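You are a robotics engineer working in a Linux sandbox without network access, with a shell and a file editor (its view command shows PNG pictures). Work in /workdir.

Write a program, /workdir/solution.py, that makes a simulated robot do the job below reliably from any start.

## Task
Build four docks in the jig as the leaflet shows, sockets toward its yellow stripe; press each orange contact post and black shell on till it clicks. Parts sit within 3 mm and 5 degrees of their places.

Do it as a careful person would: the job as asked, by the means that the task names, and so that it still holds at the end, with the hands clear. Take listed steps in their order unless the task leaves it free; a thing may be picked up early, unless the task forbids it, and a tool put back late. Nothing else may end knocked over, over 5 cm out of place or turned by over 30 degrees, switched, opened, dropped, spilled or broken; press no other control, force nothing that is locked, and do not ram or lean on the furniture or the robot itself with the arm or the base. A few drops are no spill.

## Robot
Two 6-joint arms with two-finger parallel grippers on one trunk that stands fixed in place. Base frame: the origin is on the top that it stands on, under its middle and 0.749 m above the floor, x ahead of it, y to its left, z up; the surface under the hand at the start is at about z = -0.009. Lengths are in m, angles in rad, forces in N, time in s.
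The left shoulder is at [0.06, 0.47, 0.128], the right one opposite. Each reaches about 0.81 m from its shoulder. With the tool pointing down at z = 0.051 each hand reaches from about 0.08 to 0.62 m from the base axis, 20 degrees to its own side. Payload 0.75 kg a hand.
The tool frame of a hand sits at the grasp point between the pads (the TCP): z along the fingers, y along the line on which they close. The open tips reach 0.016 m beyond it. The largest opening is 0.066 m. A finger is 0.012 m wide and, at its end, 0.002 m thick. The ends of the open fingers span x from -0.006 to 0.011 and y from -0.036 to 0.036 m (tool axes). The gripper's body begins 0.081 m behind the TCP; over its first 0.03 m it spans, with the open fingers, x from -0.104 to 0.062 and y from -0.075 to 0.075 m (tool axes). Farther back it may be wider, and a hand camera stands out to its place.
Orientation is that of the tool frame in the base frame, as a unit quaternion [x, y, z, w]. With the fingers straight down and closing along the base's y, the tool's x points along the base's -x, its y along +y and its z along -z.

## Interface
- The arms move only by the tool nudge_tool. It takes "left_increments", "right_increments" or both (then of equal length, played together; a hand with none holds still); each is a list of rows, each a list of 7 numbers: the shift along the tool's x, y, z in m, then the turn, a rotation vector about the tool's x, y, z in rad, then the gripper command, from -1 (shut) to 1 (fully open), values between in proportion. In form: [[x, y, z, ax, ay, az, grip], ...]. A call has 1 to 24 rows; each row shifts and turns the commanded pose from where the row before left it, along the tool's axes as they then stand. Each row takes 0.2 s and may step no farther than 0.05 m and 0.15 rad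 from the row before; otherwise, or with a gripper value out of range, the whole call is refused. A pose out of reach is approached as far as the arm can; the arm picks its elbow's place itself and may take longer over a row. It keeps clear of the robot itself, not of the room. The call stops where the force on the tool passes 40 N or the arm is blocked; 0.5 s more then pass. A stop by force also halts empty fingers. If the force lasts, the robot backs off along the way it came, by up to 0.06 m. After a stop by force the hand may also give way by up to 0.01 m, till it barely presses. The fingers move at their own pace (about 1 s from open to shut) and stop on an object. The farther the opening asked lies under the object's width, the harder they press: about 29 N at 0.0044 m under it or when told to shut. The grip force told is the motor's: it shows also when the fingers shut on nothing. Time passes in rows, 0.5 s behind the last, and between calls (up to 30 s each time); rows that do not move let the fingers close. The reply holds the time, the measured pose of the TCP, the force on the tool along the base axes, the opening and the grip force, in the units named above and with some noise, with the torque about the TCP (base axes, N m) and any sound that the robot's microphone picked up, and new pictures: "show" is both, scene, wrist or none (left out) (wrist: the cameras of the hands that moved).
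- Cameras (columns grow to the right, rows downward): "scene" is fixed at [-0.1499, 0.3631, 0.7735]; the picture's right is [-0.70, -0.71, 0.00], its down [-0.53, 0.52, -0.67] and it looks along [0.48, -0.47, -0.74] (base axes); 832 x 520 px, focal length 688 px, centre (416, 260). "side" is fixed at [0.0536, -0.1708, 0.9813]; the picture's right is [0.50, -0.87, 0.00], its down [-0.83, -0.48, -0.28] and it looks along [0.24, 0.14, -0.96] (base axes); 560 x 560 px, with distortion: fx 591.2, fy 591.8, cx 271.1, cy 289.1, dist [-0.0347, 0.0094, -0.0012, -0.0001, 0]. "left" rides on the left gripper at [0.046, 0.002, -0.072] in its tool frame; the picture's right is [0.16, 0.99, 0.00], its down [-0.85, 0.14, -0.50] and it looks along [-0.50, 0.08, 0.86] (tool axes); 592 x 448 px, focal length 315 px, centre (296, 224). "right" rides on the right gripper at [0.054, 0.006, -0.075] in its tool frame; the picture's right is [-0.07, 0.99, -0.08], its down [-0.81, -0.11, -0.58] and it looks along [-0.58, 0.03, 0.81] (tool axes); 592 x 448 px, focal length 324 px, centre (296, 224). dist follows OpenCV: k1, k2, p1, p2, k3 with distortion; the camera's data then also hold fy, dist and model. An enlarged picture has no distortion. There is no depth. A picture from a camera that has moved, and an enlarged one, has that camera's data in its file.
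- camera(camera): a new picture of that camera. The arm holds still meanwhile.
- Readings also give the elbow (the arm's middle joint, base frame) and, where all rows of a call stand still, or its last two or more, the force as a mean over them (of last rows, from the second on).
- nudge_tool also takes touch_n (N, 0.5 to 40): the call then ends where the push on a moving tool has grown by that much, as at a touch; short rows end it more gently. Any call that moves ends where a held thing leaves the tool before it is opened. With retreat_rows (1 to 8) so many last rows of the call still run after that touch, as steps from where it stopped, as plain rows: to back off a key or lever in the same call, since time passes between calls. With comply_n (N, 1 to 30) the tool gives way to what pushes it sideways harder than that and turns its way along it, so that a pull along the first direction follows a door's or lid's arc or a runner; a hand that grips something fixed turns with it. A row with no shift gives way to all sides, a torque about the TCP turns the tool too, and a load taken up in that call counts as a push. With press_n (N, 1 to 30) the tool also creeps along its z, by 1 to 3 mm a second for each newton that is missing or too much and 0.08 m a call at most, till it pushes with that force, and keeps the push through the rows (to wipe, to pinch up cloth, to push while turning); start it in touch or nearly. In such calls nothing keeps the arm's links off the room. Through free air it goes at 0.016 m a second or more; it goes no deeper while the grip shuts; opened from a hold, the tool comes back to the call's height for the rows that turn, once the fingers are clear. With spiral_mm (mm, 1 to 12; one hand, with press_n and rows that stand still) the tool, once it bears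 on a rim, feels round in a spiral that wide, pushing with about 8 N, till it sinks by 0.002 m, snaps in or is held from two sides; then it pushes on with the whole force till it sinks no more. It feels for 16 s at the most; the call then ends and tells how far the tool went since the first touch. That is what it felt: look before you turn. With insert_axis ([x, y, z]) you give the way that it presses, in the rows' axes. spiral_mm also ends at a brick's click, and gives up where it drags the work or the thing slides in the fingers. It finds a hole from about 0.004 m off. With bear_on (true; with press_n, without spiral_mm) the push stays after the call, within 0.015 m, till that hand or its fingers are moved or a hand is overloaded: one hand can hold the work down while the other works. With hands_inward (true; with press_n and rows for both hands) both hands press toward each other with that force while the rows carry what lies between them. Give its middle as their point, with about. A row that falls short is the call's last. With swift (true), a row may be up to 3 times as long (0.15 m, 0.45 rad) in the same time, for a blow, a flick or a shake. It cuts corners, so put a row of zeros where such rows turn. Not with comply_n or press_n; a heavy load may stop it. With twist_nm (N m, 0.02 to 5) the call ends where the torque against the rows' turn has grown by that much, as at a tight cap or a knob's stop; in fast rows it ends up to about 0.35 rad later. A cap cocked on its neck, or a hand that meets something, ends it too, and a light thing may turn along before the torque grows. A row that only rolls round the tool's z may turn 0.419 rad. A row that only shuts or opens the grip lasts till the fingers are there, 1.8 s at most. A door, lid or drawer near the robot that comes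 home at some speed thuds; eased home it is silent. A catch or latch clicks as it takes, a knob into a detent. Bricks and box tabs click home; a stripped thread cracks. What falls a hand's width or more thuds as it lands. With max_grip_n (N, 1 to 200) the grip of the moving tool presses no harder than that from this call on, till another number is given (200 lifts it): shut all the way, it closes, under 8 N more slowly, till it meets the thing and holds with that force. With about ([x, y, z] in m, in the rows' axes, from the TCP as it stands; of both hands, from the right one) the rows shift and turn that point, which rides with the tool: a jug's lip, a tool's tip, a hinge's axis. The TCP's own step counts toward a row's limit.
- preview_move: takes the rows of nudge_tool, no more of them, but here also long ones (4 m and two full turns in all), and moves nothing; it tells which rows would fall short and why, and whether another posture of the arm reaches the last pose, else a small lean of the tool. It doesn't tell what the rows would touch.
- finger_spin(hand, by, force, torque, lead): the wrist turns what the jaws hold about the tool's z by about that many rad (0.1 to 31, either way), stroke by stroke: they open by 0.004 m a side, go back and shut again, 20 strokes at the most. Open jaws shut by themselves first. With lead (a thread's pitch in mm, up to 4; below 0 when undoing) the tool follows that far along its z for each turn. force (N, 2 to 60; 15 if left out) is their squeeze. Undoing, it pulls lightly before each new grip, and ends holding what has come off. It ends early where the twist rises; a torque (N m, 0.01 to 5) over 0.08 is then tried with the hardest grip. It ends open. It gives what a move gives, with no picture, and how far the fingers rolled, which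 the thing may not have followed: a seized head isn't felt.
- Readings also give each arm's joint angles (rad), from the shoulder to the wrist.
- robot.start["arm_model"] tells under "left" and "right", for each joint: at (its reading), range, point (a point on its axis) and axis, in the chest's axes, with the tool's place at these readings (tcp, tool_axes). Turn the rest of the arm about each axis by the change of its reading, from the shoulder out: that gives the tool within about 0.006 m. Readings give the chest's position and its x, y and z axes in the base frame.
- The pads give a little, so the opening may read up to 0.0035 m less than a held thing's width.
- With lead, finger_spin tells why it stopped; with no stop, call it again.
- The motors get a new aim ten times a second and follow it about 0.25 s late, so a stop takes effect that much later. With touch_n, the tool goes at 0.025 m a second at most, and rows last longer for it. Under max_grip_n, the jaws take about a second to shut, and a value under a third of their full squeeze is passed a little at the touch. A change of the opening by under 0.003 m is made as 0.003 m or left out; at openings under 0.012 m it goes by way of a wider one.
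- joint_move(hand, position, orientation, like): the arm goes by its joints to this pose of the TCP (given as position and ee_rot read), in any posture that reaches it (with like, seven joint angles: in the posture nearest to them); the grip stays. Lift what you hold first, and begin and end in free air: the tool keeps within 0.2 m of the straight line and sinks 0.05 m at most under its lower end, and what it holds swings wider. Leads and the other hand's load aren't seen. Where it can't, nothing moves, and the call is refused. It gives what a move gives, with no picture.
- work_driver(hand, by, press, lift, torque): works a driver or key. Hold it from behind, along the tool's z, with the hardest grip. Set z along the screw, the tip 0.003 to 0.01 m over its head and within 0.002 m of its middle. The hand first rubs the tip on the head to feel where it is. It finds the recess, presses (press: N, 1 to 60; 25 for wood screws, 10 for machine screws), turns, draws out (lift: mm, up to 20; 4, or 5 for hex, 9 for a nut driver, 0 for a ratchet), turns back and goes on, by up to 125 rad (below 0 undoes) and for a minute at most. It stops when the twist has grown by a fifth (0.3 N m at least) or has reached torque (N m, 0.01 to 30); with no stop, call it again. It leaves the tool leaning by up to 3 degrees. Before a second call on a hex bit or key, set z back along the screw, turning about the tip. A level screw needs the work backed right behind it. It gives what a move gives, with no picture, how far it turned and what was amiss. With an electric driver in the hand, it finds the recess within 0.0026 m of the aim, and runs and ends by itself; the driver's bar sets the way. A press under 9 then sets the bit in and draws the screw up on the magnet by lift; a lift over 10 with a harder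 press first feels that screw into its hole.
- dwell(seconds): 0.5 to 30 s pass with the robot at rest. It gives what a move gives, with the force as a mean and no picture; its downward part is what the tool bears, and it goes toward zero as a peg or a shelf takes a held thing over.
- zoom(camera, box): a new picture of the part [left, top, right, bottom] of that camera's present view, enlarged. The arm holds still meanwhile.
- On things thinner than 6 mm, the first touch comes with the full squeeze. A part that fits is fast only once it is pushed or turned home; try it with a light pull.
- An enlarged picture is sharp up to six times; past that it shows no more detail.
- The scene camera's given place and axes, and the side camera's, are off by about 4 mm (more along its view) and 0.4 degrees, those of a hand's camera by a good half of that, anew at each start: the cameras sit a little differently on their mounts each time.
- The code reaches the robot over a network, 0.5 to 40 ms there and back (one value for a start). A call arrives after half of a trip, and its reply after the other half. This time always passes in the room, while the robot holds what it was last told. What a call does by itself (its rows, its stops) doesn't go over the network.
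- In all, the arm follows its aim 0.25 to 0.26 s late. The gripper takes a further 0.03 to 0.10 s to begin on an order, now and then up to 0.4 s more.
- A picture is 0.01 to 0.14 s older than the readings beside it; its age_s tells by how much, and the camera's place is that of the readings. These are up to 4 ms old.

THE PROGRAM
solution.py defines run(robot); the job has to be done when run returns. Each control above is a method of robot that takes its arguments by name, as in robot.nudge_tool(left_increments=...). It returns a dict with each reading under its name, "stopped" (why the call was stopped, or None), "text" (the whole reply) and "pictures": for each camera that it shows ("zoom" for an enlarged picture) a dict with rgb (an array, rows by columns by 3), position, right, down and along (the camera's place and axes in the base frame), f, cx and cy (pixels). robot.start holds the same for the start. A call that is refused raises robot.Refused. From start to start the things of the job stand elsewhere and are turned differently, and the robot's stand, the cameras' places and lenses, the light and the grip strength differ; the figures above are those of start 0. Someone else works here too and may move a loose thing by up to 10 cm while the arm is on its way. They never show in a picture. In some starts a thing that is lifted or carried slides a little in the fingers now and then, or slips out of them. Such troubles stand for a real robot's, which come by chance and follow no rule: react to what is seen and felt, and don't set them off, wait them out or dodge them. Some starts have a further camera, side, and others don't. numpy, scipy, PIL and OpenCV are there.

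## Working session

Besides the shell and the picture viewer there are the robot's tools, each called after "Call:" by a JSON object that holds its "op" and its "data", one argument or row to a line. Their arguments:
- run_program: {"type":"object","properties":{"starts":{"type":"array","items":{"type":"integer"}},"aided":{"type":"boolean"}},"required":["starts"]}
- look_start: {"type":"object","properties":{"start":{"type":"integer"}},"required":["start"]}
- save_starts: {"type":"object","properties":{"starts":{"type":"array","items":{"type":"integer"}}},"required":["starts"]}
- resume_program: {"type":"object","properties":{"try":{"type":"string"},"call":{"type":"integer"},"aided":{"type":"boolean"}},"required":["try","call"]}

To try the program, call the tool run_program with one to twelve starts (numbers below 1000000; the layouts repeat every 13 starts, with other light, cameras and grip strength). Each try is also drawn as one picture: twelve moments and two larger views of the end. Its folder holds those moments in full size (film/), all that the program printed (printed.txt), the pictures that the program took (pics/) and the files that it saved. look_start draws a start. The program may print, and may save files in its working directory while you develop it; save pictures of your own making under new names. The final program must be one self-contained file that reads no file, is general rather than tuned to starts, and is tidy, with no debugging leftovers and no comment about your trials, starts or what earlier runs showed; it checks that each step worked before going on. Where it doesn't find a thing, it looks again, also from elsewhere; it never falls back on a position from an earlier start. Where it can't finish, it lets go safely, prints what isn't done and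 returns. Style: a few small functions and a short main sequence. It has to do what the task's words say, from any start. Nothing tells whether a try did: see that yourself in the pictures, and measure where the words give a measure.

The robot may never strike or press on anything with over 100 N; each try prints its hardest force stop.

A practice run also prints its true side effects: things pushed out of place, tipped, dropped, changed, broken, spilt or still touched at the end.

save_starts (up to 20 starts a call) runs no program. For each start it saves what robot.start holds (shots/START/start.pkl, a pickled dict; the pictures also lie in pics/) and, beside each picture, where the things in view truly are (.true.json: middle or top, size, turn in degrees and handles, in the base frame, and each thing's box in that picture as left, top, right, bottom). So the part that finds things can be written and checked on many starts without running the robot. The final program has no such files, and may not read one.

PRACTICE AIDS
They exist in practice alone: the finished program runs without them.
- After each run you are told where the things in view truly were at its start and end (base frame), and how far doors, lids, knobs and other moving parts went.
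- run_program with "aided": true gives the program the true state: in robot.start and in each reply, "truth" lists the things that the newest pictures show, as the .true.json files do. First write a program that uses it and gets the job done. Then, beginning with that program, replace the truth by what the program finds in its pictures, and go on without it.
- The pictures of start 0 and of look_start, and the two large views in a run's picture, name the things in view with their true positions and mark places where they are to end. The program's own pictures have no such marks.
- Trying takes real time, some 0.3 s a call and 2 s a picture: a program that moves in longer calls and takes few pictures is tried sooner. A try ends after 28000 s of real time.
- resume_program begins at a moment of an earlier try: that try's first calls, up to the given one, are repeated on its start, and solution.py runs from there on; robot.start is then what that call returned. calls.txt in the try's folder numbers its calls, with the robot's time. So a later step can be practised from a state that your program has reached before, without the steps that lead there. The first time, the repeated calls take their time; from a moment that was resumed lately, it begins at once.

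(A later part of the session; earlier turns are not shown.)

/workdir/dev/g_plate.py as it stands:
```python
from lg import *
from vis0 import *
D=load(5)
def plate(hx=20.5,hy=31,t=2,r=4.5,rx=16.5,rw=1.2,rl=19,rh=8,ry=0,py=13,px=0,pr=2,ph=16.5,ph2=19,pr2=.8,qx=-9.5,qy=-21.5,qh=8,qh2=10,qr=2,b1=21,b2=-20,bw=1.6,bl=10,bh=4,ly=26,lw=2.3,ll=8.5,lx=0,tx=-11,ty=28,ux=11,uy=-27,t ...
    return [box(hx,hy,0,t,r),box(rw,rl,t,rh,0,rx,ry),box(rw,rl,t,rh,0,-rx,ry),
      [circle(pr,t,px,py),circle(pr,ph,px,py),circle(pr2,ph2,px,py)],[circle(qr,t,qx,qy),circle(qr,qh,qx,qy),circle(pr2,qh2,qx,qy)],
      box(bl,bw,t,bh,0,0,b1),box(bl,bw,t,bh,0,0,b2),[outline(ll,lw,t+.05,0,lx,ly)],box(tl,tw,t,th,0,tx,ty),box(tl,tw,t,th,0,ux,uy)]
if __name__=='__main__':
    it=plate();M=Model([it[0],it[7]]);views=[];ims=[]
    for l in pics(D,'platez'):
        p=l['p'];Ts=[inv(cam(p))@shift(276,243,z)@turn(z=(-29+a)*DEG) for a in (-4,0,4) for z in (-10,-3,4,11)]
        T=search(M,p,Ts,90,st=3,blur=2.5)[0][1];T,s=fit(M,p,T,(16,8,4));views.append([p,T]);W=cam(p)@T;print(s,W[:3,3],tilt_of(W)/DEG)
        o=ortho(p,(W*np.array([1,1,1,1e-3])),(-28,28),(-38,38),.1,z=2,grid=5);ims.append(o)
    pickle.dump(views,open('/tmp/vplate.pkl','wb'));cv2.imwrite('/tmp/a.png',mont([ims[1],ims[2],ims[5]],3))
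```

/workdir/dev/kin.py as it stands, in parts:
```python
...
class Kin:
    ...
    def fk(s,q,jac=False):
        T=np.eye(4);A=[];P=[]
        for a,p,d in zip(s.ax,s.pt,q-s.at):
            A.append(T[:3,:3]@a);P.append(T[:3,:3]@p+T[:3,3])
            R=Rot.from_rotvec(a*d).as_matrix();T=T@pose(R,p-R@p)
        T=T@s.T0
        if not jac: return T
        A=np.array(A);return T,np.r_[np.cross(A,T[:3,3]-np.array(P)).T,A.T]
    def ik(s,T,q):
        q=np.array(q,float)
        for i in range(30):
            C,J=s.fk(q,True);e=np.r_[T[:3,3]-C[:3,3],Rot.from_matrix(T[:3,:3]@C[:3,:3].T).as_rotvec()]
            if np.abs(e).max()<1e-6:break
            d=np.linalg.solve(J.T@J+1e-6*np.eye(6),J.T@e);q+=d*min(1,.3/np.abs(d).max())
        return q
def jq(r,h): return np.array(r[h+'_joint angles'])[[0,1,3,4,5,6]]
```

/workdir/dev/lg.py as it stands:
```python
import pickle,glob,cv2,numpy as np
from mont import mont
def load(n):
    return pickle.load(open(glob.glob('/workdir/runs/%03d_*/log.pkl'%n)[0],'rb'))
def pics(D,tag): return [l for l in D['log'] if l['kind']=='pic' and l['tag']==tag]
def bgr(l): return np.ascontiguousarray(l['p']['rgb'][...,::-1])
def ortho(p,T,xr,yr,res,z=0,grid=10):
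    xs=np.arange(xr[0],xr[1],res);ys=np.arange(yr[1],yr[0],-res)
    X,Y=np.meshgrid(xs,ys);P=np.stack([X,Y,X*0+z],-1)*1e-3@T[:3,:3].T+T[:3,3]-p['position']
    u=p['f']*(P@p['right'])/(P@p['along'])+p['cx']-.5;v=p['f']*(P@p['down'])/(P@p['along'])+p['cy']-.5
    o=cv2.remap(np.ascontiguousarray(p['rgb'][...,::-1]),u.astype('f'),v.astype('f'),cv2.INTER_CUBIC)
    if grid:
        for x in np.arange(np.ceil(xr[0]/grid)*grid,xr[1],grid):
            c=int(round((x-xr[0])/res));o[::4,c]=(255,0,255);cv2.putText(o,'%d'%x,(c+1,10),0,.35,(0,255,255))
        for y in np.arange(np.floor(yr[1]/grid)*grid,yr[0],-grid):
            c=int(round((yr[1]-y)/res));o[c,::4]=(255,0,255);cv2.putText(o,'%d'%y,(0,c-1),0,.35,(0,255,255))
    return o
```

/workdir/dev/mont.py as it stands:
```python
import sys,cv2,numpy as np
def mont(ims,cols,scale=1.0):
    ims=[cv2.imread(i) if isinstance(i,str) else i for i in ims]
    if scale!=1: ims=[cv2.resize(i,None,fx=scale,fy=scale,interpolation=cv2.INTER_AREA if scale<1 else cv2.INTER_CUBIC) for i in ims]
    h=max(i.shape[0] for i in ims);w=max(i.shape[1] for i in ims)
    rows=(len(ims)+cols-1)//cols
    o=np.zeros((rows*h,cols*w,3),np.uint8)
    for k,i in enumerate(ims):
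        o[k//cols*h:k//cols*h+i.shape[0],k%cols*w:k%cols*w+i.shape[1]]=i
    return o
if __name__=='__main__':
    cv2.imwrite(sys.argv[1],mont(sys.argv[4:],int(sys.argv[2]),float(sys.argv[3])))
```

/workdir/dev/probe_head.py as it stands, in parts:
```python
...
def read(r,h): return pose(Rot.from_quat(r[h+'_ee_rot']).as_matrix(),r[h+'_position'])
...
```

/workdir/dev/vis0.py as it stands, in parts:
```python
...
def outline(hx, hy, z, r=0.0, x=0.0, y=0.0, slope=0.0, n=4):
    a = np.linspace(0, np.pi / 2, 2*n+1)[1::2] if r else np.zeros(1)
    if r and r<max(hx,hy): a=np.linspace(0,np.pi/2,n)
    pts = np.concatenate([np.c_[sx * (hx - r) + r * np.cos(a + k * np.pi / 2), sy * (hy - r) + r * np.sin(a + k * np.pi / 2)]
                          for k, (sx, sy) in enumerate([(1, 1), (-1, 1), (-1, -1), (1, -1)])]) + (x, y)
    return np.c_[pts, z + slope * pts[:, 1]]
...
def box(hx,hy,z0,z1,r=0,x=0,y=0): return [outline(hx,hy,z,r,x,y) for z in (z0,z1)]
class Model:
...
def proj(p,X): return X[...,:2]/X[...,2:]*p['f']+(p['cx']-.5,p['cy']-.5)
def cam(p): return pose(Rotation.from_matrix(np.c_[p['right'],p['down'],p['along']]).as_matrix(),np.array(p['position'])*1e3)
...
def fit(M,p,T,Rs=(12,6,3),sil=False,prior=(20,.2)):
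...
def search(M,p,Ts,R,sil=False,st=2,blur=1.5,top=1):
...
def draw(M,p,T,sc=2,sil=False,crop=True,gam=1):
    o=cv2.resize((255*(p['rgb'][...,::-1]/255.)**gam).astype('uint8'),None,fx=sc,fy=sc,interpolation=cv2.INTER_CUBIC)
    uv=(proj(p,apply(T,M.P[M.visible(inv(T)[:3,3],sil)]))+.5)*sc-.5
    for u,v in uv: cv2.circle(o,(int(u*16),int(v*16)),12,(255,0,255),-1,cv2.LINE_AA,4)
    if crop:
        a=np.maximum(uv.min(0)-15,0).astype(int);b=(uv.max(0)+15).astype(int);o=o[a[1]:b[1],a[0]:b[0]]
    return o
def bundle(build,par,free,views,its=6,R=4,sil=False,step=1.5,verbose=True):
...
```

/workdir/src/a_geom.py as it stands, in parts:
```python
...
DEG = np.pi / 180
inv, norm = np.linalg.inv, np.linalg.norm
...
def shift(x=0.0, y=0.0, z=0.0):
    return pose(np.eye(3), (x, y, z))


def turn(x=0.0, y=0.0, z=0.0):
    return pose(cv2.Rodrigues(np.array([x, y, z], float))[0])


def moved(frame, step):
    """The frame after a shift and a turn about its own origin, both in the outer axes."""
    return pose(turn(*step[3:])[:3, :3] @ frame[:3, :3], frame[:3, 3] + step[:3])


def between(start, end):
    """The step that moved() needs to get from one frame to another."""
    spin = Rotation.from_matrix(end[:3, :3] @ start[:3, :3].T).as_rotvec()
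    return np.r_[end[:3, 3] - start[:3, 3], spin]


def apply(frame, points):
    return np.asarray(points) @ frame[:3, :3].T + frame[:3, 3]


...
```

```bash
cd /workdir/dev; df -h /workdir | tail -1; du -sh ../runs; cat > g4.py <<'E'
from lg import *
from vis0 import *
import kin
def jig(hx=145.67,hy=48.47,y0=1.54,h=11.4,pitch=70,ax=23.84,ay=20.35,aw=2.58,al=5.03,ey=34.26,ew=2.58,el=11.18,lh=2.2,sy=44.69,sw=5.33,sl=141.88):
    it=[box(hx,hy,-h,0,0,0,y0),[outline(sl,sw,.05,0,0,sy)]]
    for n in (-1.5,-.5,.5,1.5):
        it+=[box(aw,al,0,lh,0,n*pitch+a*ax,b*ay) for a in(-1,1) for b in(-1,1)]+[box(el,ew,0,lh,0,n*pitch,b*ey) for b in(-1,1)]
    return it
if __name__=='__main__':
  out={}
  for st,sc in((0,1),(5,1.048),(8,1.016)):
    D=pickle.load(open(f'../runs/006_start{st}/log.pkl','rb'));j=D['log'][0]
    M=Model([np.array(i)*sc for i in jig()],3);W=shift(*j['c']*1e3)@turn(z=j['yaw']*DEG);res=[];vj=[]
    for l in D['log']:
        if l['kind']=='move': mv=l
        if l['kind']!='pic':continue
        p=l['p'];Tr=kin.read(l['r'],l['h']);Tr[:3,3]*=1e3
        if l['tag']=='fine' and res[-1]['tag']=='fine': Ts=[inv(cam(p))@res[-1]['C']@res[-1]['T']]
        else: Ts=[inv(moved(Tr,np.array([0,0,z,a*DEG,b*DEG,c*DEG]))@inv(Tr)@cam(p))@W for z in(-5,5) for a in(-6,0,6) for b in(-4,0,4) for c in(-1.5,1.5)]
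        T,s=max([fit(M,p,T,(10,5,3,3)) for _,T in search(M,p,Ts,24,blur=2,st=3,top=3)],key=lambda r:r[1])
        res.append(dict(h=l['h'],tag=l['tag'],T=T,s=s,C=cam(p),r=l['r'],qc=mv['qc']));vj.append([p,T])
    out[st]=dict(start={k:v for k,v in D['start'].items()},res=res)
    print(st,np.percentile([r['s'] for r in res],[0,5,50]))
    import inspect
    par={k:v.default*sc for k,v in inspect.signature(jig).parameters.items()}
    q=bundle(jig,par,[k for k in par if k!='pitch'],vj[::6],4,4,step=3,verbose=False);print({k:float(round(v/sc,2)) for k,v in q.items()})
  pickle.dump(out,open('kindata.pkl','wb'))
E
time python3 g4.py
cat > g5.py <<'E'
from lg import *
from vis0 import *
import kin
np.set_printoptions(precision=1,suppress=True,linewidth=200)
O=pickle.load(open('kindata.pkl','rb'))
def mm(T): T=T.copy();T[:3,3]*=1e3;return T
o=O[0];W=shift(269,-57.5,8)@turn(z=-83*DEG)
for h in('left','right'):
    X=inv(mm(kin.read(o['start'],h)))@cam(o['start']['pictures'][h])
    for r in [r for r in o['res'] if r['h']==h and r['tag']=='rand'][::2]:
        e=between(r['C']@inv(X),W@inv(r['T'])@inv(X));q=kin.jq(r['r'],h)
        print(h[0],(q*100).round().astype(int),e[:3],e[3:]/DEG,round(r['s'],2))
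E
python3 g5.py
```

```text
/dev/vda        252G  2.4G   79G   3% /
759M	../runs
0 [0.54 0.67 0.79]
{'hx': 145.26, 'hy': 48.37, 'y0': 1.52, 'h': 14.01, 'pitch': 70.0, 'ax': 23.81, 'ay': 20.35, 'aw': 2.55, 'al': 4.99, 'ey': 34.3, 'ew': 2.56, 'el': 11.15, 'lh': 1.88, 'sy': 44.46, 'sw': 5.39, 'sl': 141.44}
5 [0.5  0.62 0.81]
{'hx': 145.38, 'hy': 48.17, 'y0': 1.76, 'h': 7.31, 'pitch': 70.0, 'ax': 23.84, 'ay': 20.35, 'aw': 2.57, 'al': 5.01, 'ey': 34.31, 'ew': 2.62, 'el': 11.19, 'lh': 2.05, 'sy': 44.59, 'sw': 5.33, 'sl': 141.5}
8 [0.33 0.38 0.79]
{'hx': 145.15, 'hy': 48.31, 'y0': 1.36, 'h': 12.51, 'pitch': 70.0, 'ax': 23.82, 'ay': 20.38, 'aw': 2.54, 'al': 4.95, 'ey': 34.33, 'ew': 2.56, 'el': 11.15, 'lh': 1.65, 'sy': 44.26, 'sw': 5.38, 'sl': 141.17}
l [ 116   61  106    1  132 -240] [-3.6  2.6 -5.9] [-0.9  2.2  3.5] 0.87
l [ 109   30  152   21  128 -196] [-4.8 -0.6 -3.7] [-0.4  2.3  3.7] 0.92
l [ 122   59  102    1  155 -146] [-5.4 -0.  -5.7] [-0.9  1.8  3.6] 0.84
l [ 119   60  102   -8  167 -116] [-3.7 -0.4 -7.2] [-1.3  2.2  3.5] 0.59
l [102  39 140  26 127 -60] [-2.9 -5.  -4.1] [-0.9  2.1  3.9] 0.91
l [112  56  99   0 146  18] [ 0.5 -3.2 -6.3] [-1.5  2.2  3.4] 0.85
l [105  49 106  22 164  62] [ 1.3 -3.2 -5.4] [-0.5  1.9  3.4] 0.79
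l [105  37 145  13 135  69] [ 0.3 -4.  -5.1] [-0.5  1.4  3.9] 0.7
l [120  30 141  -4 140  74] [ 0.3  0.6 -6.9] [-2.3  1.3  2.9] 0.6
l [117  85  45 -18 187  92] [ 7.4 -0.2 -7.6] [-1.3  3.1  2.9] 0.93
l [121  58  96  -6 168  96] [ 1.  -2.3 -6.5] [-0.6  1.1  3.5] 0.68
l [109  59 112  11 159  98] [ 1.1 -2.2 -5.8] [-0.3  1.4  3.6] 0.72
l [114  39 125  -3 159 114] [ 1.  -1.1 -6.9] [-0.9  1.   3.5] 0.82
l [118  81  58 -16 171 124] [ 3.1  1.  -4.6] [-2.   1.6  2.8] 0.84
l [123  72  64 -10 166 128] [ 2.4 -1.1 -5.7] [-1.1  1.6  3.1] 0.91
l [127  78  77 -12 163 135] [ 2.5 -0.2 -6.3] [-0.8  1.1  3.4] 0.71
l [117  51 128   1 132 140] [ 2.3 -0.6 -5.9] [-0.7  1.4  3.7] 0.82
l [106  50 120  18 131 150] [ 3.8  0.1 -5.5] [-0.9  2.6  3.6] 0.89
l [124  56 120 -26 150 164] [ 2.3  1.1 -6.6] [-1.3  0.9  3.4] 0.94
l [115  62  82   9 175 166] [ 2.9  1.  -6.4] [-0.6  1.6  3.2] 0.93
l [101  53 121  23 143 223] [ 1.1  1.5 -6.3] [-0.1  2.2  3.6] 0.9
l [108  48 136  10 138 237] [ 1.2  2.5 -5.9] [-0.4  2.3  4. ] 0.9
l [116  23 150  -7 119 286] [ 0.9  3.7 -6.6] [-1.2  2.5  3.5] 0.94
r [  84   24  167   10  128 -239] [-1.1  3.1 -3.1] [ 1.8  1.5 -0.8] 0.79
r [ 106   40  129    2  141 -145] [-2.2  0.6 -2. ] [ 2.1  1.6 -0.4] 0.89
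r [104  17 177   3 100 -58] [-3.2  1.6 -1.6] [ 2.   1.  -0.6] 0.93
r [ 90  14 174   7 135  18] [-4.3  3.3 -1.5] [ 1.4  0.8 -0.8] 0.64
r [101  20 165  -6 148  41] [-4.9  4.  -0.6] [ 0.9  1.3 -0.8] 0.59
r [ 92  28 146  -2 160  48] [-4.3  1.5 -2.8] [ 1.8  1.1 -0.4] 0.71
r [107  63 103  24 157  58] [-4.7  2.   0.6] [ 1.5  1.4 -0.5] 0.86
r [ 98  30 138   4 167  67] [-4.   1.3 -2.2] [ 1.9  1.2 -0.3] 0.77
r [ 82  24 163  17 135  81] [-3.3  3.3 -1.5] [ 1.7  1.1 -0.6] 0.93
r [104  59  88  20 181  85] [-4.5  1.  -0.7] [ 1.6  1.3 -0.1] 0.86
r [120  46 123   0 153  92] [-5.4  1.6 -1.2] [ 1.6  1.3 -0.4] 0.8
r [110  25 153 -11 140 103] [-4.3  1.2 -2.5] [ 1.8  1.3 -0.3] 0.91
r [ 97  21 161  11 121 106] [-3.3  2.5 -0.8] [ 1.7  1.3 -0.6] 0.87
r [108  38 140 -18 144 113] [-4.4  2.3 -3.1] [ 1.6  1.5 -0.4] 0.94
r [106  47 122  12 161 122] [-3.8  1.8 -0.8] [ 1.8  1.6 -0.3] 0.85
r [122  31 147 -12 121 124] [-5.1  1.8 -1.3] [ 1.6  1.3 -0.5] 0.85
r [110  57  97  18 170 128] [-3.3  1.5  0.1] [ 1.6  1.8 -0.2] 0.76
r [109  -2 185 -20 132 130] [-4.5  2.7 -3.3] [ 1.6  1.2 -0.5] 0.91
r [107  32 144 -10 135 142] [-3.8  2.7 -2.5] [ 1.5  1.6 -0.5] 0.9
r [101  36 148  24 136 145] [-3.6  3.5  0.1] [ 1.6  1.3 -0.6] 0.82
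r [ 95   2 183  19 117 178] [-2.2  3.6 -0.2] [ 1.8  1.3 -0.5] 0.92
r [ 87  15 166  22 134 195] [-1.2  4.6 -1.1] [ 1.5  1.6 -0.6] 0.92
r [107  28 149  18 128 248] [-3.   4.  -0.3] [ 1.5  1.5 -0.4] 0.81
real	1m35.774s
user	1m34.467s
sys	0m1.196s
```

```bash
cd /workdir/dev; cat > g6.py <<'E'
from lg import *
from vis0 import *
import kin
np.set_printoptions(precision=2,suppress=True,linewidth=200)
O=pickle.load(open('kindata.pkl','rb'))
def mm(T): T=T.copy();T[:3,3]*=1e3;return T
I=np.eye(4)
for st,o in O.items():
  for h in('left','right'):
    K=kin.Kin(o['start'],h)
    R=[r for r in o['res'] if r['h']==h and r['s']>.55]
    Xs=[inv(mm(kin.read(r['r'],h)))@r['C'] for r in R];X=moved(Xs[0],np.mean([between(Xs[0],x) for x in Xs],0))
    for r in R:
        T=r['C']@inv(X);r['Tr']=T.copy();T[:3,3]/=1e3;r['q']=K.ik(T,kin.jq(r['r'],h));r['J']=K.fk(r['q'],True)[1]*np.c_[[1e3]*3+[1]*3]
    Rr=[r for r in R if r['tag']=='rand'];W0=Rr[0]['C']@Rr[0]['T']
    def res(x,R,mode):
        out=[]
        for r in R:
            J=r['J'];d=np.zeros(6)
            if 'o' in mode: d+=J@x[13:19]*1e-2
            if 'g' in mode: d+=J@(x[19:25]*J[2]/300)*1e-2
            if 'w' in mode: d[3:]+=x[25:28]*DEG
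            T=r['T'].copy();T[:3,3]*=1+x[12]/100
            e=between(moved(r['Tr'],d)@moved(X,x[6:12]*S)@inv(X),moved(W0,x[:6]*S)@inv(T)@inv(X));out.append(e/S)
        return np.array(out)
    S=np.array([1,1,1,DEG,DEG,DEG])
    for mode in ('w','og','ogw'):
        x=least_squares(lambda x:np.r_[(res(x,Rr,mode)*[1,1,1,3,3,3]).ravel(),x*.02],np.zeros(28),loss='soft_l1',f_scale=.5).x
        print(st,h,mode,1.48*np.median(np.abs(res(x,Rr,mode)),0),'eye',x[6:12],'s',x[12].round(2),x[13:][np.abs(x[13:])>1e-3].round(1))
    if st==5:
        F=[r for r in R if r['tag']=='fine'];E=res(x,F,mode)
        for r,e in list(zip(F,E))[::2]: print(((r['q']-F[0]['q'])*1e3).round(),((r['qc']-r['q'])*1e3).round(),e)
E
time python3 g6.py
```

```text
0 left w [0.75 0.54 0.84 0.17 0.34 0.26] eye [-2.73 -3.28  3.01 -0.04 -0.26 -2.17] s 0.36 [-1.1  1.6  1.2]
0 left og [0.43 0.43 0.35 0.1  0.19 0.07] eye [-3.06 -4.59  3.29 -0.05 -0.23 -3.7 ] s 0.2 [ 0.9  3.9 -0.7  2.7 -0.4 -1.4  0.1 -0.3 -0.2  0.3 -0.1]
0 left ogw [0.39 0.47 0.33 0.11 0.19 0.07] eye [-3.01 -3.8   3.51 -0.05 -0.23 -2.69] s 0.25 [ 1.8  3.8 -0.9  2.7 -0.7  0.3 -0.  -0.5 -0.2  0.5 -0.   0.3  0.2  0.1]
0 right w [0.72 0.51 0.85 0.16 0.2  0.14] eye [ 2.2   0.34 -0.31  0.15 -0.13 -0.18] s 0.75 [ 1.2  0.7 -0.8]
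0 right og [0.41 0.36 0.28 0.11 0.17 0.06] eye [ 1.85 -1.85 -0.93  0.13 -0.16 -2.42] s 0.29 [-1.1 -0.2 -1.7  2.2 -0.5  4.1 -0.2 -0.6  0.9  2.   0.1]
0 right ogw [0.38 0.35 0.31 0.09 0.16 0.05] eye [ 1.44  1.11 -0.89  0.12 -0.14  0.62] s 0.25 [-1.6  0.1 -2.   2.4 -0.5 -1.  -0.1 -0.9  0.9  2.1  0.  -0.  -0.3  0.2]
5 left w [0.56 0.43 1.01 0.18 0.29 0.3 ] eye [-1.54 -0.46 -0.54  0.07 -0.13 -0.13] s 0.32 [ 1.3 -1.6 -1.2]
5 left og [0.55 0.38 0.33 0.13 0.27 0.07] eye [-1.37 -0.45 -1.38  0.08 -0.12 -0.05] s 0.6 [ 1.6  1.3 -0.4 -3.2  0.8 -1.1 -0.   0.1  0.  -0.  -0.1]
5 left ogw [0.46 0.33 0.31 0.13 0.28 0.07] eye [-1.55 -1.61 -1.25  0.08 -0.12 -1.26] s 0.62 [ 1.2  1.4 -0.5 -3.3  0.7 -3.1 -0.1  0.1 -0.  -0.1  0.1  0.2 -0.1]
[0. 0. 0. 0. 0. 0.] [ -0.  15. -10.   9.   7.  -3.] [ 0.1   0.02  0.08 -0.05 -0.08 -0.03]
[ 1.  2. -9. -0.  9. -1.] [ 1. 14. -7. 13.  2.  1.] [ 0.04  0.26  0.14 -0.05 -0.03  0.  ]
[  3.   9. -15.   4.  11.  -0.] [ 1. 16. -6. 12.  5.  4.] [ 0.13  0.15  0.1  -0.07 -0.07 -0.02]
[  5.  23. -23.  11.  19.   2.] [ 1. 12. -4.  9.  1.  5.] [-0.05  0.06 -0.06 -0.06 -0.02 -0.03]
[  6.  32. -24.  15.  19.   2.] [ 2. 14. -8.  8.  5.  9.] [-0.92  0.23  0.47 -0.04 -0.31  0.04]
[  7.  35. -31.  12.  26.   3.] [-1.  0.  4.  7. -7.  4.] [-0.58  0.31  0.28 -0.12 -0.14 -0.01]
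[  7.  35. -30.   9.  25.   4.] [ -3. -10.   9.   7.  -9.  -0.] [ 0.19  0.22  0.07 -0.03 -0.05  0.01]
[  5.  35. -29.   9.  19.   1.] [ -3. -20.  13.   4.  -8.  -1.] [-0.08  0.34 -0.22 -0.07 -0.02 -0.03]
[  3.  35. -19.   3.  11.   1.] [ -3. -30.   8.   6.  -4.  -4.] [-0.01  0.18 -0.16 -0.04 -0.05  0.03]
[ -0.  30. -17.   3.   9.  -9.] [ -2. -35.  12.   3.  -6.   2.] [ 0.08  0.37  0.07 -0.06 -0.03 -0.02]
[ -2.  17.  -8.   2.   6. -10.] [ -2. -31.   8.  -0.  -7.  -1.] [-0.14  0.2  -0.21 -0.05 -0.01 -0.02]
[ -3.   8.  -4.  -6.   3. -10.] [ -3. -33.  10.   5.  -7.  -3.] [ 0.01  0.14  0.17 -0.04 -0.04 -0.  ]
[ -6.  -0.  -2.  -7.   0. -19.] [ -2. -34.  14.   2.  -9.   1.] [ 0.16  0.47 -0.02 -0.09  0.02 -0.03]
[ -6.  -1.   3.  -7.  -4. -19.] [ -0. -23.   3.   5.  -1.   5.] [ 0.23  0.52 -0.06 -0.07  0.   -0.02]
[ -6.  -1.   3.  -7.  -2. -19.] [  2. -13.  -2.   9.   2.   8.] [ 0.25  0.42 -0.05 -0.06  0.   -0.02]
[-3. -1. -1. -5.  0. -9.] [ 1. -4. -4. 11.  3.  2.] [ 0.26  0.59  0.1  -0.07 -0.02 -0.01]
[-1. -1. -7. -2.  8. -8.] [ 1.  7. -3. 11. -1.  5.] [ 0.1   0.43 -0.14 -0.08 -0.02 -0.04]
[  1.   4. -12.   2.  13.  -0.] [ 1. 12. -3. 10. -2.  1.] [ 0.03  0.28 -0.18 -0.05 -0.07 -0.04]
[  3.  12. -16.   7.  14.   0.] [ 1. 13. -6.  9.  1.  3.] [ 0.15  0.64 -0.2  -0.07 -0.03 -0.01]
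[  6.  23. -19.  11.  15.   4.] [-0. 13. -7.  8.  5.  3.] [-0.11  0.23  0.04 -0.02 -0.09  0.04]
[  8.  28. -23.  15.  18.   5.] [ 0. 18. -9.  8.  6.  5.] [-0.56 -0.09  0.08  0.11 -0.27  0.13]
5 right w [0.63 0.4  0.72 0.12 0.29 0.19] eye [ 2.03 -4.17 -2.43 -0.07 -0.03 -4.64] s 0.57 [ 1.4  0.2 -0.8]
5 right og [0.4  0.34 0.27 0.1  0.23 0.04] eye [ 1.8  -3.41 -2.07 -0.05  0.02 -3.75] s 0.49 [-1.2 -0.5 -0.7  1.8 -1.7 -1.  -0.1 -0.4  0.1  0.6  0.2]
5 right ogw [0.42 0.3  0.27 0.1  0.21 0.04] eye [ 1.64 -1.69 -2.03 -0.05  0.02 -1.91] s 0.5 [-1.2 -0.6 -0.6  1.8 -1.7 -4.4 -0.1 -0.3  0.   0.6  0.1  0.  -0.2 -0.1]
[0. 0. 0. 0. 0. 0.] [  2. -22.   1.  -2.  -1.   1.] [-0.2   0.13 -0.08 -0.07 -0.38 -0.19]
[-1. -1.  0.  0. -0. -3.] [  5. -21.  -4.   2.   3.   7.] [ 0.64 -0.2  -0.2   0.06 -0.    0.04]
[ 0. -1.  1.  2. -1. -2.] [  5. -11. -11.   3.   8.  10.] [-0.22  0.1   0.12 -0.06 -0.46 -0.12]
[ 1. -0. -5.  7.  3.  2.] [  7.  -2. -10.   2.   8.   9.] [-0.73 -0.25  0.13 -0.01 -0.54 -0.06]
[ 3. -1. -8.  7.  8.  5.] [  6.   9. -12.   5.   7.  10.] [-0.59 -0.06 -0.21  0.04 -0.55 -0.04]
[  3.  -1. -12.   7.  11.   5.] [ 4. -1. -4.  2.  1.  6.] [-0.74 -0.06  0.08  0.03 -0.59 -0.04]
[  3.  -1. -11.   5.   8.   5.] [  2. -11.   1.   0.  -1.   3.] [-0.6   0.05  0.24 -0.04 -0.5  -0.09]
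[ 3. -1. -8.  0.  4.  5.] [  0. -22.   4.   2.  -0.  -0.] [-0.33  0.01  0.07 -0.09 -0.37 -0.13]
[-2. -7. -4.  0.  3. -8.] [  3. -25.   5.  -2.  -3.   8.] [ 0.39  0.03 -0.34  0.03 -0.   -0.05]
[ -4. -18.   4.  -0.  -5. -10.] [  3. -25.   3.  -5.   1.   7.] [ 0.44 -0.28 -0.1   0.06 -0.02  0.05]
[ -4. -28.  11.  -7.  -9.  -8.] [  2. -24.   2.  -1.   0.   2.] [ 0.67 -0.18 -0.23  0.07  0.03  0.06]
[ -8. -40.  15.  -7. -12. -20.] [  4. -23.   3.  -5.  -1.  10.] [ 0.22 -0.17 -0.21  0.05 -0.07  0.06]
[ -8. -46.  19. -14. -15. -19.] [  1. -27.   4.  -1.  -1.   6.] [ 0.69 -0.35 -0.18  0.08  0.02  0.05]
[ -8. -46.  21. -11. -18. -20.] [  4. -17.  -3.  -2.   5.  10.] [ 0.56 -0.28 -0.21  0.09  0.04  0.09]
[ -8. -45.  19. -11. -14. -11.] [ 6. -7. -7.  2.  5.  5.] [ 0.67 -0.33 -0.1   0.08  0.07  0.04]
[ -6. -46.  16.  -3.  -9. -11.] [ 5.  4. -9. -3.  4.  8.] [ 0.52 -0.16 -0.37  0.08  0.04  0.05]
[ -6. -46.  10.  -3.  -8. -10.] [ 7. 13. -9.  2.  8. 11.] [ 0.34 -0.36 -0.41  0.08  0.01  0.07]
[ -4. -42.   9.  -1.  -8. -10.] [  8.  19. -13.   3.  11.  15.] [ 0.22 -0.3  -0.36  0.11  0.05  0.08]
[ -1. -31.   4.   5.  -3.  -1.] [  7.  19. -13.   0.  10.   9.] [ 0.44 -0.35  0.03  0.06 -0.04  0.05]
[  3. -18.  -7.   9.   6.   1.] [ 4. 16. -8. -0.  5. 10.] [-0.43 -0.25  0.09  0.01 -0.33 -0.05]
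[  7. -12.  -7.   8.   6.  14.] [  3.  20. -14.   4.   9.   0.] [-0.43 -0.27  0.26  0.02 -0.43 -0.05]
8 left w [0.63 1.21 0.86 0.26 0.18 0.33] eye [-0.34 -3.26 -7.23  0.94 -0.07 -8.18] s -1.15 [-0.6 -0.5  0.2]
8 left og [0.87 0.61 0.69 0.42 0.37 0.17] eye [ -1.52 -10.04 -13.63   0.95   0.22 -16.84] s 0.61 [-25.9  -0.    0.8   0.2  -0.7 -14.    2.6   2.4   5.5  -1.8   0.1]
8 left ogw [0.81 0.47 0.8  0.33 0.31 0.17] eye [ -4.2  -17.76 -12.99   1.06   0.09 -25.45] s 0.79 [-25.1   0.6  -0.6   1.1  -0.3 -30.    3.2   2.1   3.5  -3.1   0.1   0.2  -2.1   1.3]
8 right w [0.51 0.39 0.92 0.14 0.33 0.28] eye [ 0.26  1.93 -0.22 -0.02 -0.1  -0.25] s 1.16 [-2.  -0.1  0.4]
8 right og [0.45 0.27 0.37 0.09 0.24 0.09] eye [-0.08  6.55 -1.96 -0.07 -0.09  4.65] s 0.76 [-0.4  1.8 -0.6 -1.8  3.8 -8.4 -0.1  0.1 -0.3 -0.  -0. ]
8 right ogw [0.49 0.3  0.37 0.14 0.22 0.08] eye [-0.11  7.1  -1.89 -0.07 -0.09  5.24] s 0.8 [-0.9  1.4 -0.6 -1.9  3.7 -9.8 -0.3  0.  -0.3  0.2 -0.  -0.2  0.1 -0.3]
real	0m27.359s
user	0m27.476s
sys	0m0.036s
```

```bash
cd /workdir/dev; cat > g7.py <<'E'
from g4 import *
O=pickle.load(open('kindata.pkl','rb'));D=pickle.load(open(f'../runs/006_start8/log.pkl','rb'))
P=[l for l in D['log'] if l['kind']=='pic'];R=O[8]['res'];M=Model([np.array(i)*1.016 for i in jig()],3)
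ims=[draw(M,P[i]['p'],R[i]['T'],1,crop=False) for i in (3,20,40)]
ims+=[cv2.imread(f'../shots/{s}/pics/000_{h}.png') for s,h in((3,'left'),(4,'right'),(6,'right'),(7,'left'),(9,'right'),(10,'left'),(12,'right'),(15,'left'),(17,'right'))]
cv2.imwrite('/tmp/a.png',mont([i[:330] for i in ims],3))
E
python3 g7.py
```

```text
(no output)
```

View /tmp/a.png

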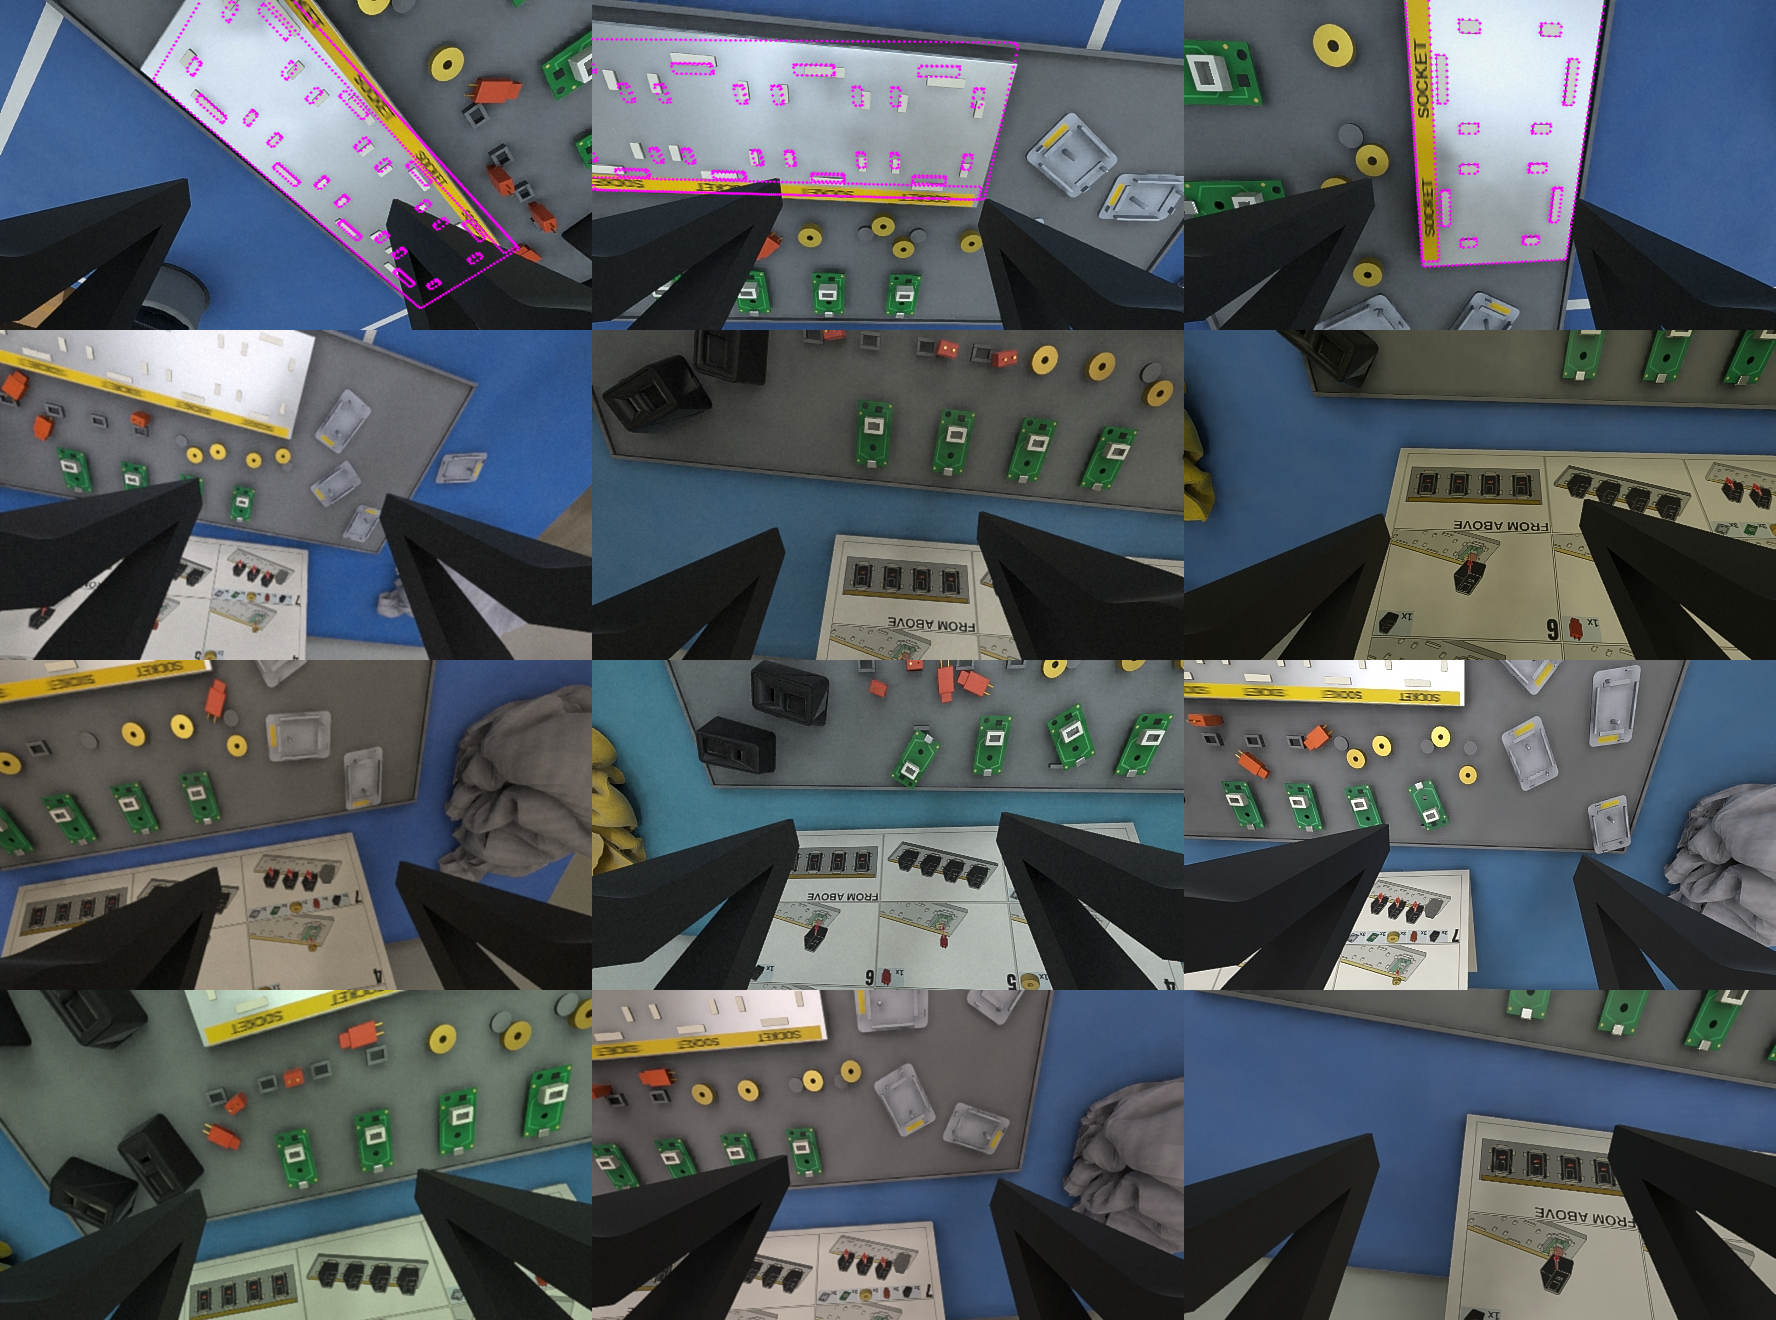

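```bash
cd /workdir/dev; cat > g8.py <<'E'
from g_plate import *
import json
D3=[json.load(open(f'../runs/003_start0/pics/0{k}_zoom.json'))|{'rgb':cv2.imread(f'../runs/003_start0/pics/0{k}_zoom.png')[...,::-1].copy()} for k in (12,16)]
def shell(hx,hy,r,tx,ty,tr,tc,h,sl,z0=0,ox=5,oy=2,oc=-8.4,oz=35,slot=False):
    return [[outline(hx,hy,z0,r),outline(tx,ty,h,tr,0,tc,sl/100)]]+([[outline(ox,oy,oz,0,0,oc)]] if slot else [])
par=dict(hx=21,hy=31.3,r=4,tx=15,ty=27,tr=3.5,tc=0,h=39,sl=7)
M=Model(shell(**par));vs=[]
S0=[((315,-267),-49),((302,-343),90)];S1=[((267,-254),-45),((260,-331),95)]+[((337,-275),a) for a in(-30,150)]
for p,S in [(p,S0) for p in D3]+[(l['p'],S1) for l in pics(D,'shellz')+pics(D,'shell')]:
    p['rgb']=(255*(p['rgb']/255.)**.7).astype('uint8');c=[]
    for X,a in S:
        Ts=[inv(cam(p))@shift(*X,z)@turn(z=(a+b)*DEG) for z in(-8,-2) for b in(-8,-4,0,4,8)]
        uv=proj(p,apply(Ts[0],[0,0,20]));H,W=p['rgb'].shape[:2]
        if not(60<uv[0]<W-60 and 60<uv[1]<H-60): continue
        T,s=fit(M,p,search(M,p,Ts,60,sil=True,st=3,blur=3)[0][1],(20,12,8),sil=True,prior=(10,.01));c.append((X,s,T,a))
    for X in set(k[0] for k in c):
        k=max([k for k in c if k[0]==X],key=lambda k:k[1])
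        if k[1]>.6 and k[3]!=-30: vs.append([p,k[2]])
par=bundle(shell,par,[k for k in par if k!='hy'],vs,10,9,sil=True)
vs=[v for v in vs if fit(Model(shell(**par)),*v,(3,),True)[1]>.7]
par=bundle(shell,par,[k for k in par if k!='hy'],vs,6,4,sil=True)
M=Model(shell(**par),.8);pickle.dump(vs,open('/tmp/vshell.pkl','wb'))
ims=[draw(M,p,T,1.4,sil=False) for p,T in vs[:8]]
for p,T in vs[2:6]:
    ims.append(ortho(p,(cam(p)@T@shift(z=par['h'])@turn(x=par['sl']/100))*np.array([1,1,1,1e-3]),(-20,20),(-32,32),.14,grid=5))
cv2.imwrite('/tmp/a.png',mont(ims,4))
E
python3 g8.py
```

```text
hx=20.49(0.04), r=1.32(0.16), tx=14.33(0.06), ty=27.69(0.05), tr=0.31(0.18), tc=0.16(0.08), h=37.60(0.11), sl=15.14(0.20) [0.81 0.8  0.82 0.81 0.82 0.65 0.77 0.47 0.85 0.5  0.92 0.84 0.85 0.63
 0.89 0.86 0.93 0.91 0.87 0.91 0.78 0.88 0.79 0.91 0.63]
hx=20.32(0.06), r=0.06(0.23), tx=14.84(0.07), ty=28.16(0.05), tr=1.63(0.18), tc=0.10(0.09), h=37.83(0.15), sl=15.45(0.22) [0.85 0.82 0.86 0.84 0.87 0.79 0.78 0.93 0.86 0.88 0.9  0.88 0.94 0.92
 0.87 0.9  0.78 0.9  0.82 0.91]
```

View /tmp/a.png

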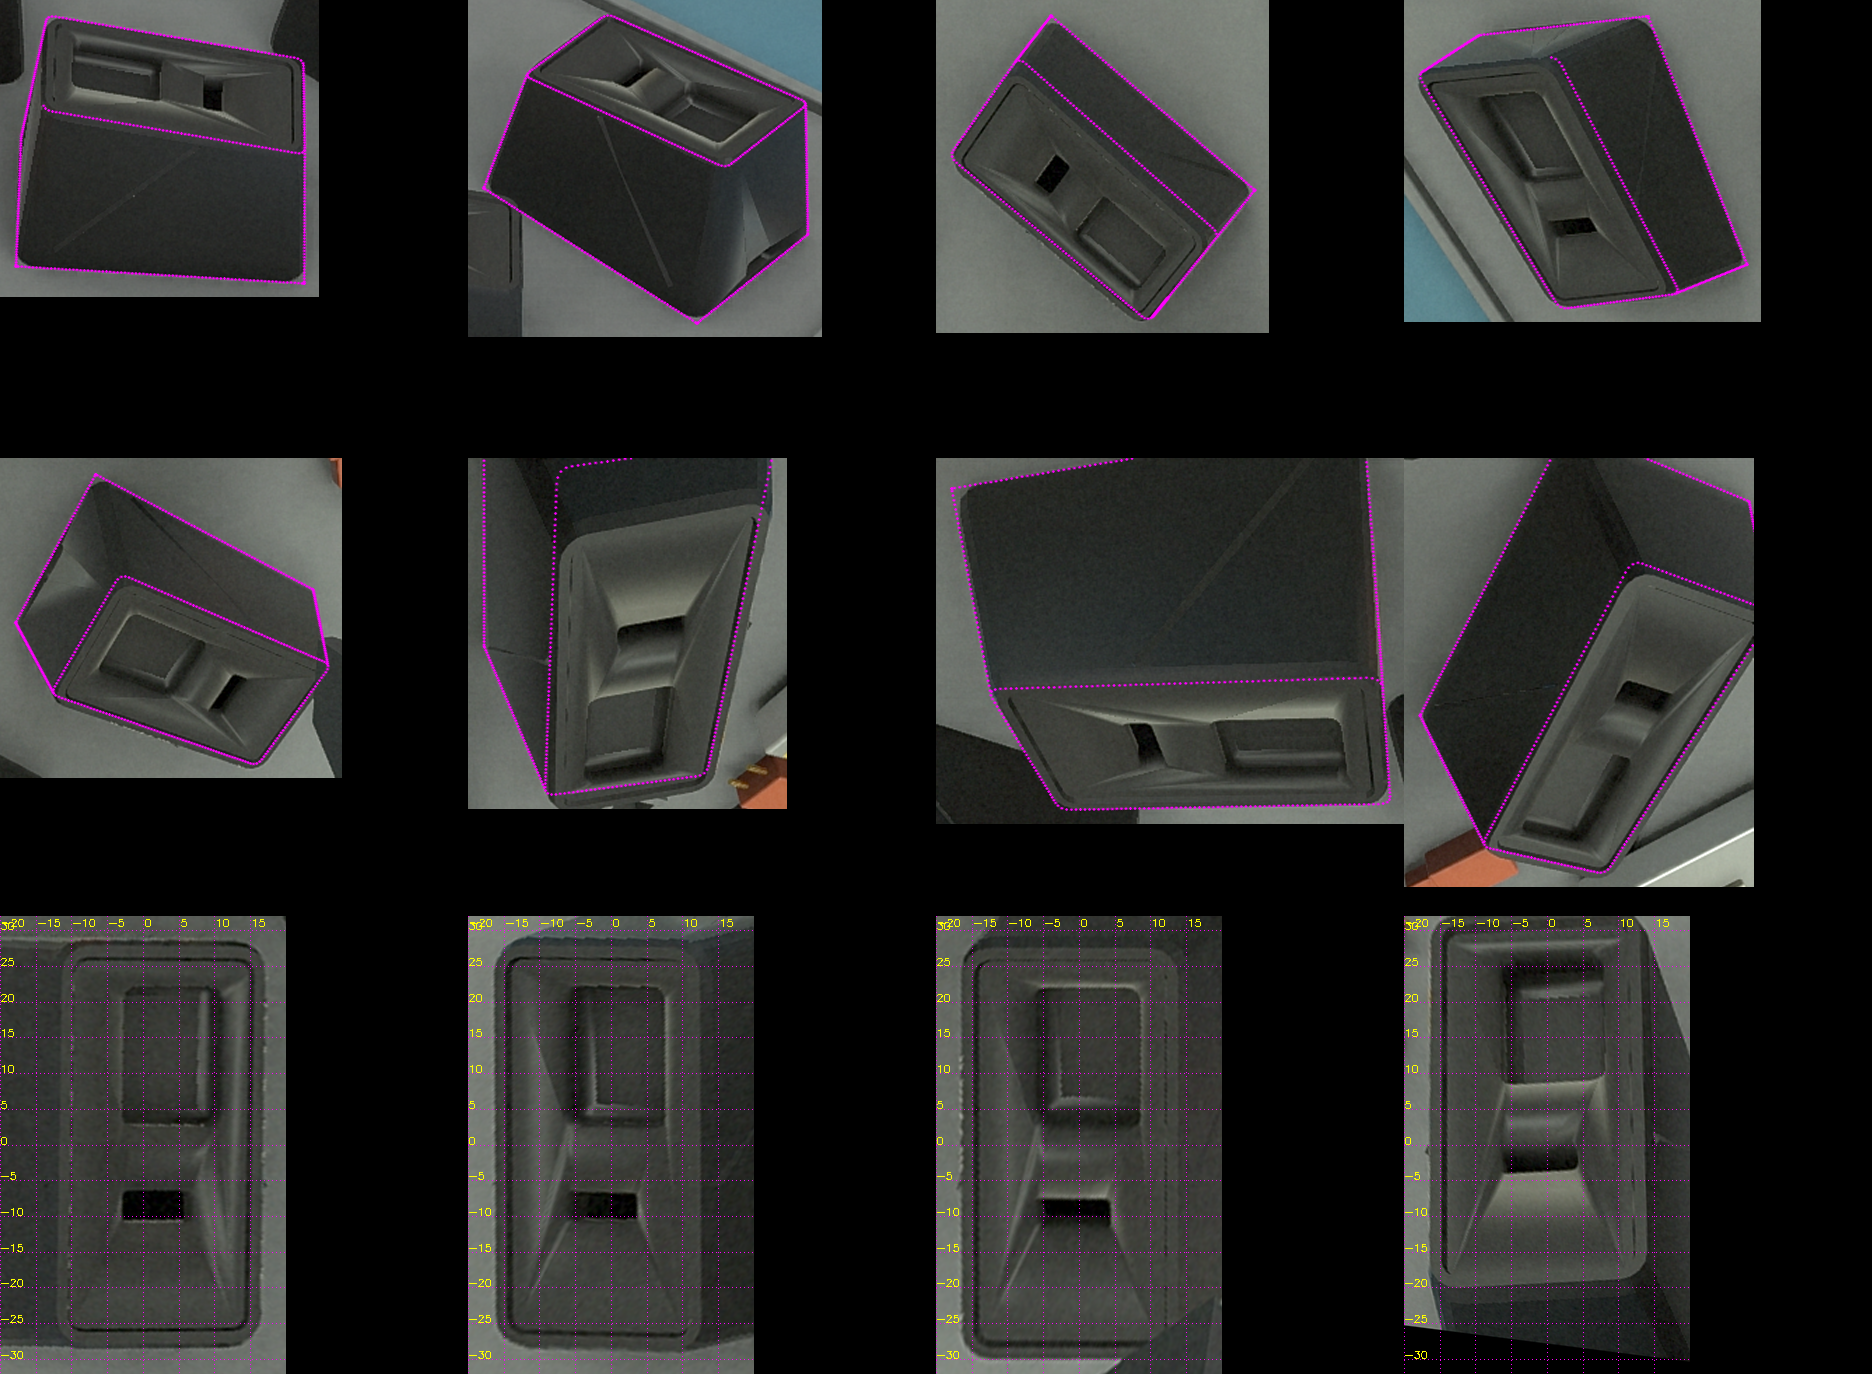

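```bash
cd /workdir/dev; cat > g9.py <<'E'
from g_plate import *
vs=pickle.load(open('/tmp/vshell.pkl','rb'))
def shell(hx,hy,r,tx,ty,tr,tc,h,sl,z1,ox,oy,oc,ax,ay,ac,mx,my,mh):
    k=sl/100
    return [[outline(hx-.05,hy-.05,0,r),outline(hx,hy,z1,r),outline(tx+mx,ty+my,h-mh,tr+.3,0,tc,k),outline(tx,ty,h,tr,0,tc,k)],[outline(ox,oy,h+.05,0,0,oc,k)],[outline(ax,ay,h+.05,1.5,0,ac,k)]]
par=dict(hx=20.8,hy=31.3,r=4,tx=13.7,ty=27.3,tr=3.2,tc=0,h=37.5,sl=13,z1=1.5,ox=4.6,oy=1.9,oc=-8.4,ax=6.6,ay=9.4,ac=12.3,mx=.6,my=.5,mh=2)
M=Model(shell(**par))
for v in vs:
    Ts=[v[1]@turn(a*DEG,b*DEG,0) for a in range(-8,9,2) for b in range(-6,7,2)]
    v[1],s=max([fit(M,v[0],T,(10,6,4)) for _,T in search(M,v[0],Ts,12,blur=2,top=4)],key=lambda r:r[1]);v.append(s)
print(np.round([v[2] for v in vs],2));vs=[v[:2] for v in vs if v[2]>.55]
par=bundle(shell,par,[k for k in par if k not in('hy','mh','z1','mx','my')],vs,8,4)
par=bundle(shell,par,[k for k in par if k not in('hy','mh')],vs,8,3)
M=Model(shell(**par),1.2)
cv2.imwrite('/tmp/a.png',mont([draw(M,p,T,1.4,sil=False)[:400,:460] for p,T in vs[:5]+vs[7:10]],4))
E
python3 g9.py
```

```text
[0.75 0.71 0.85 0.75 0.75 0.72 0.66 0.71 0.77 0.65 0.76 0.75 0.8  0.89
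 0.79 0.86 0.81 0.87 0.77 0.84]
hx=20.71(0.05), r=3.16(0.13), tx=14.36(0.03), ty=27.56(0.04), tr=1.68(0.10), tc=0.04(0.07), h=37.04(0.08), sl=15.25(0.19), ox=4.98(0.05), oy=1.95(0.03), oc=-8.31(0.08), ax=6.42(0.03), ay=9.69(0.03), ac=12.53(0.08) [0.69 0.74 0.8  0.72 0.71 0.73 0.53 0.72 0.78 0.78 0.81 0.66 0.86 0.84
 0.74 0.81 0.74 0.87 0.74 0.86]
hx=20.62(0.05), r=3.13(0.13), tx=14.56(0.03), ty=27.81(0.05), tr=2.72(0.10), tc=-0.03(0.07), h=37.56(0.09), sl=15.78(0.19), z1=4.24(0.30), ox=5.39(0.05), oy=1.88(0.03), oc=-8.24(0.08), ax=6.32(0.03), ay=9.73(0.03), ac=12.62(0.08), mx=0.87(0.06), my=0.60(0.04) [0.73 0.74 0.85 0.78 0.67 0.7  0.67 0.7  0.84 0.81 0.82 0.79 0.9  0.85
 0.75 0.81 0.75 0.9  0.75 0.88]
```

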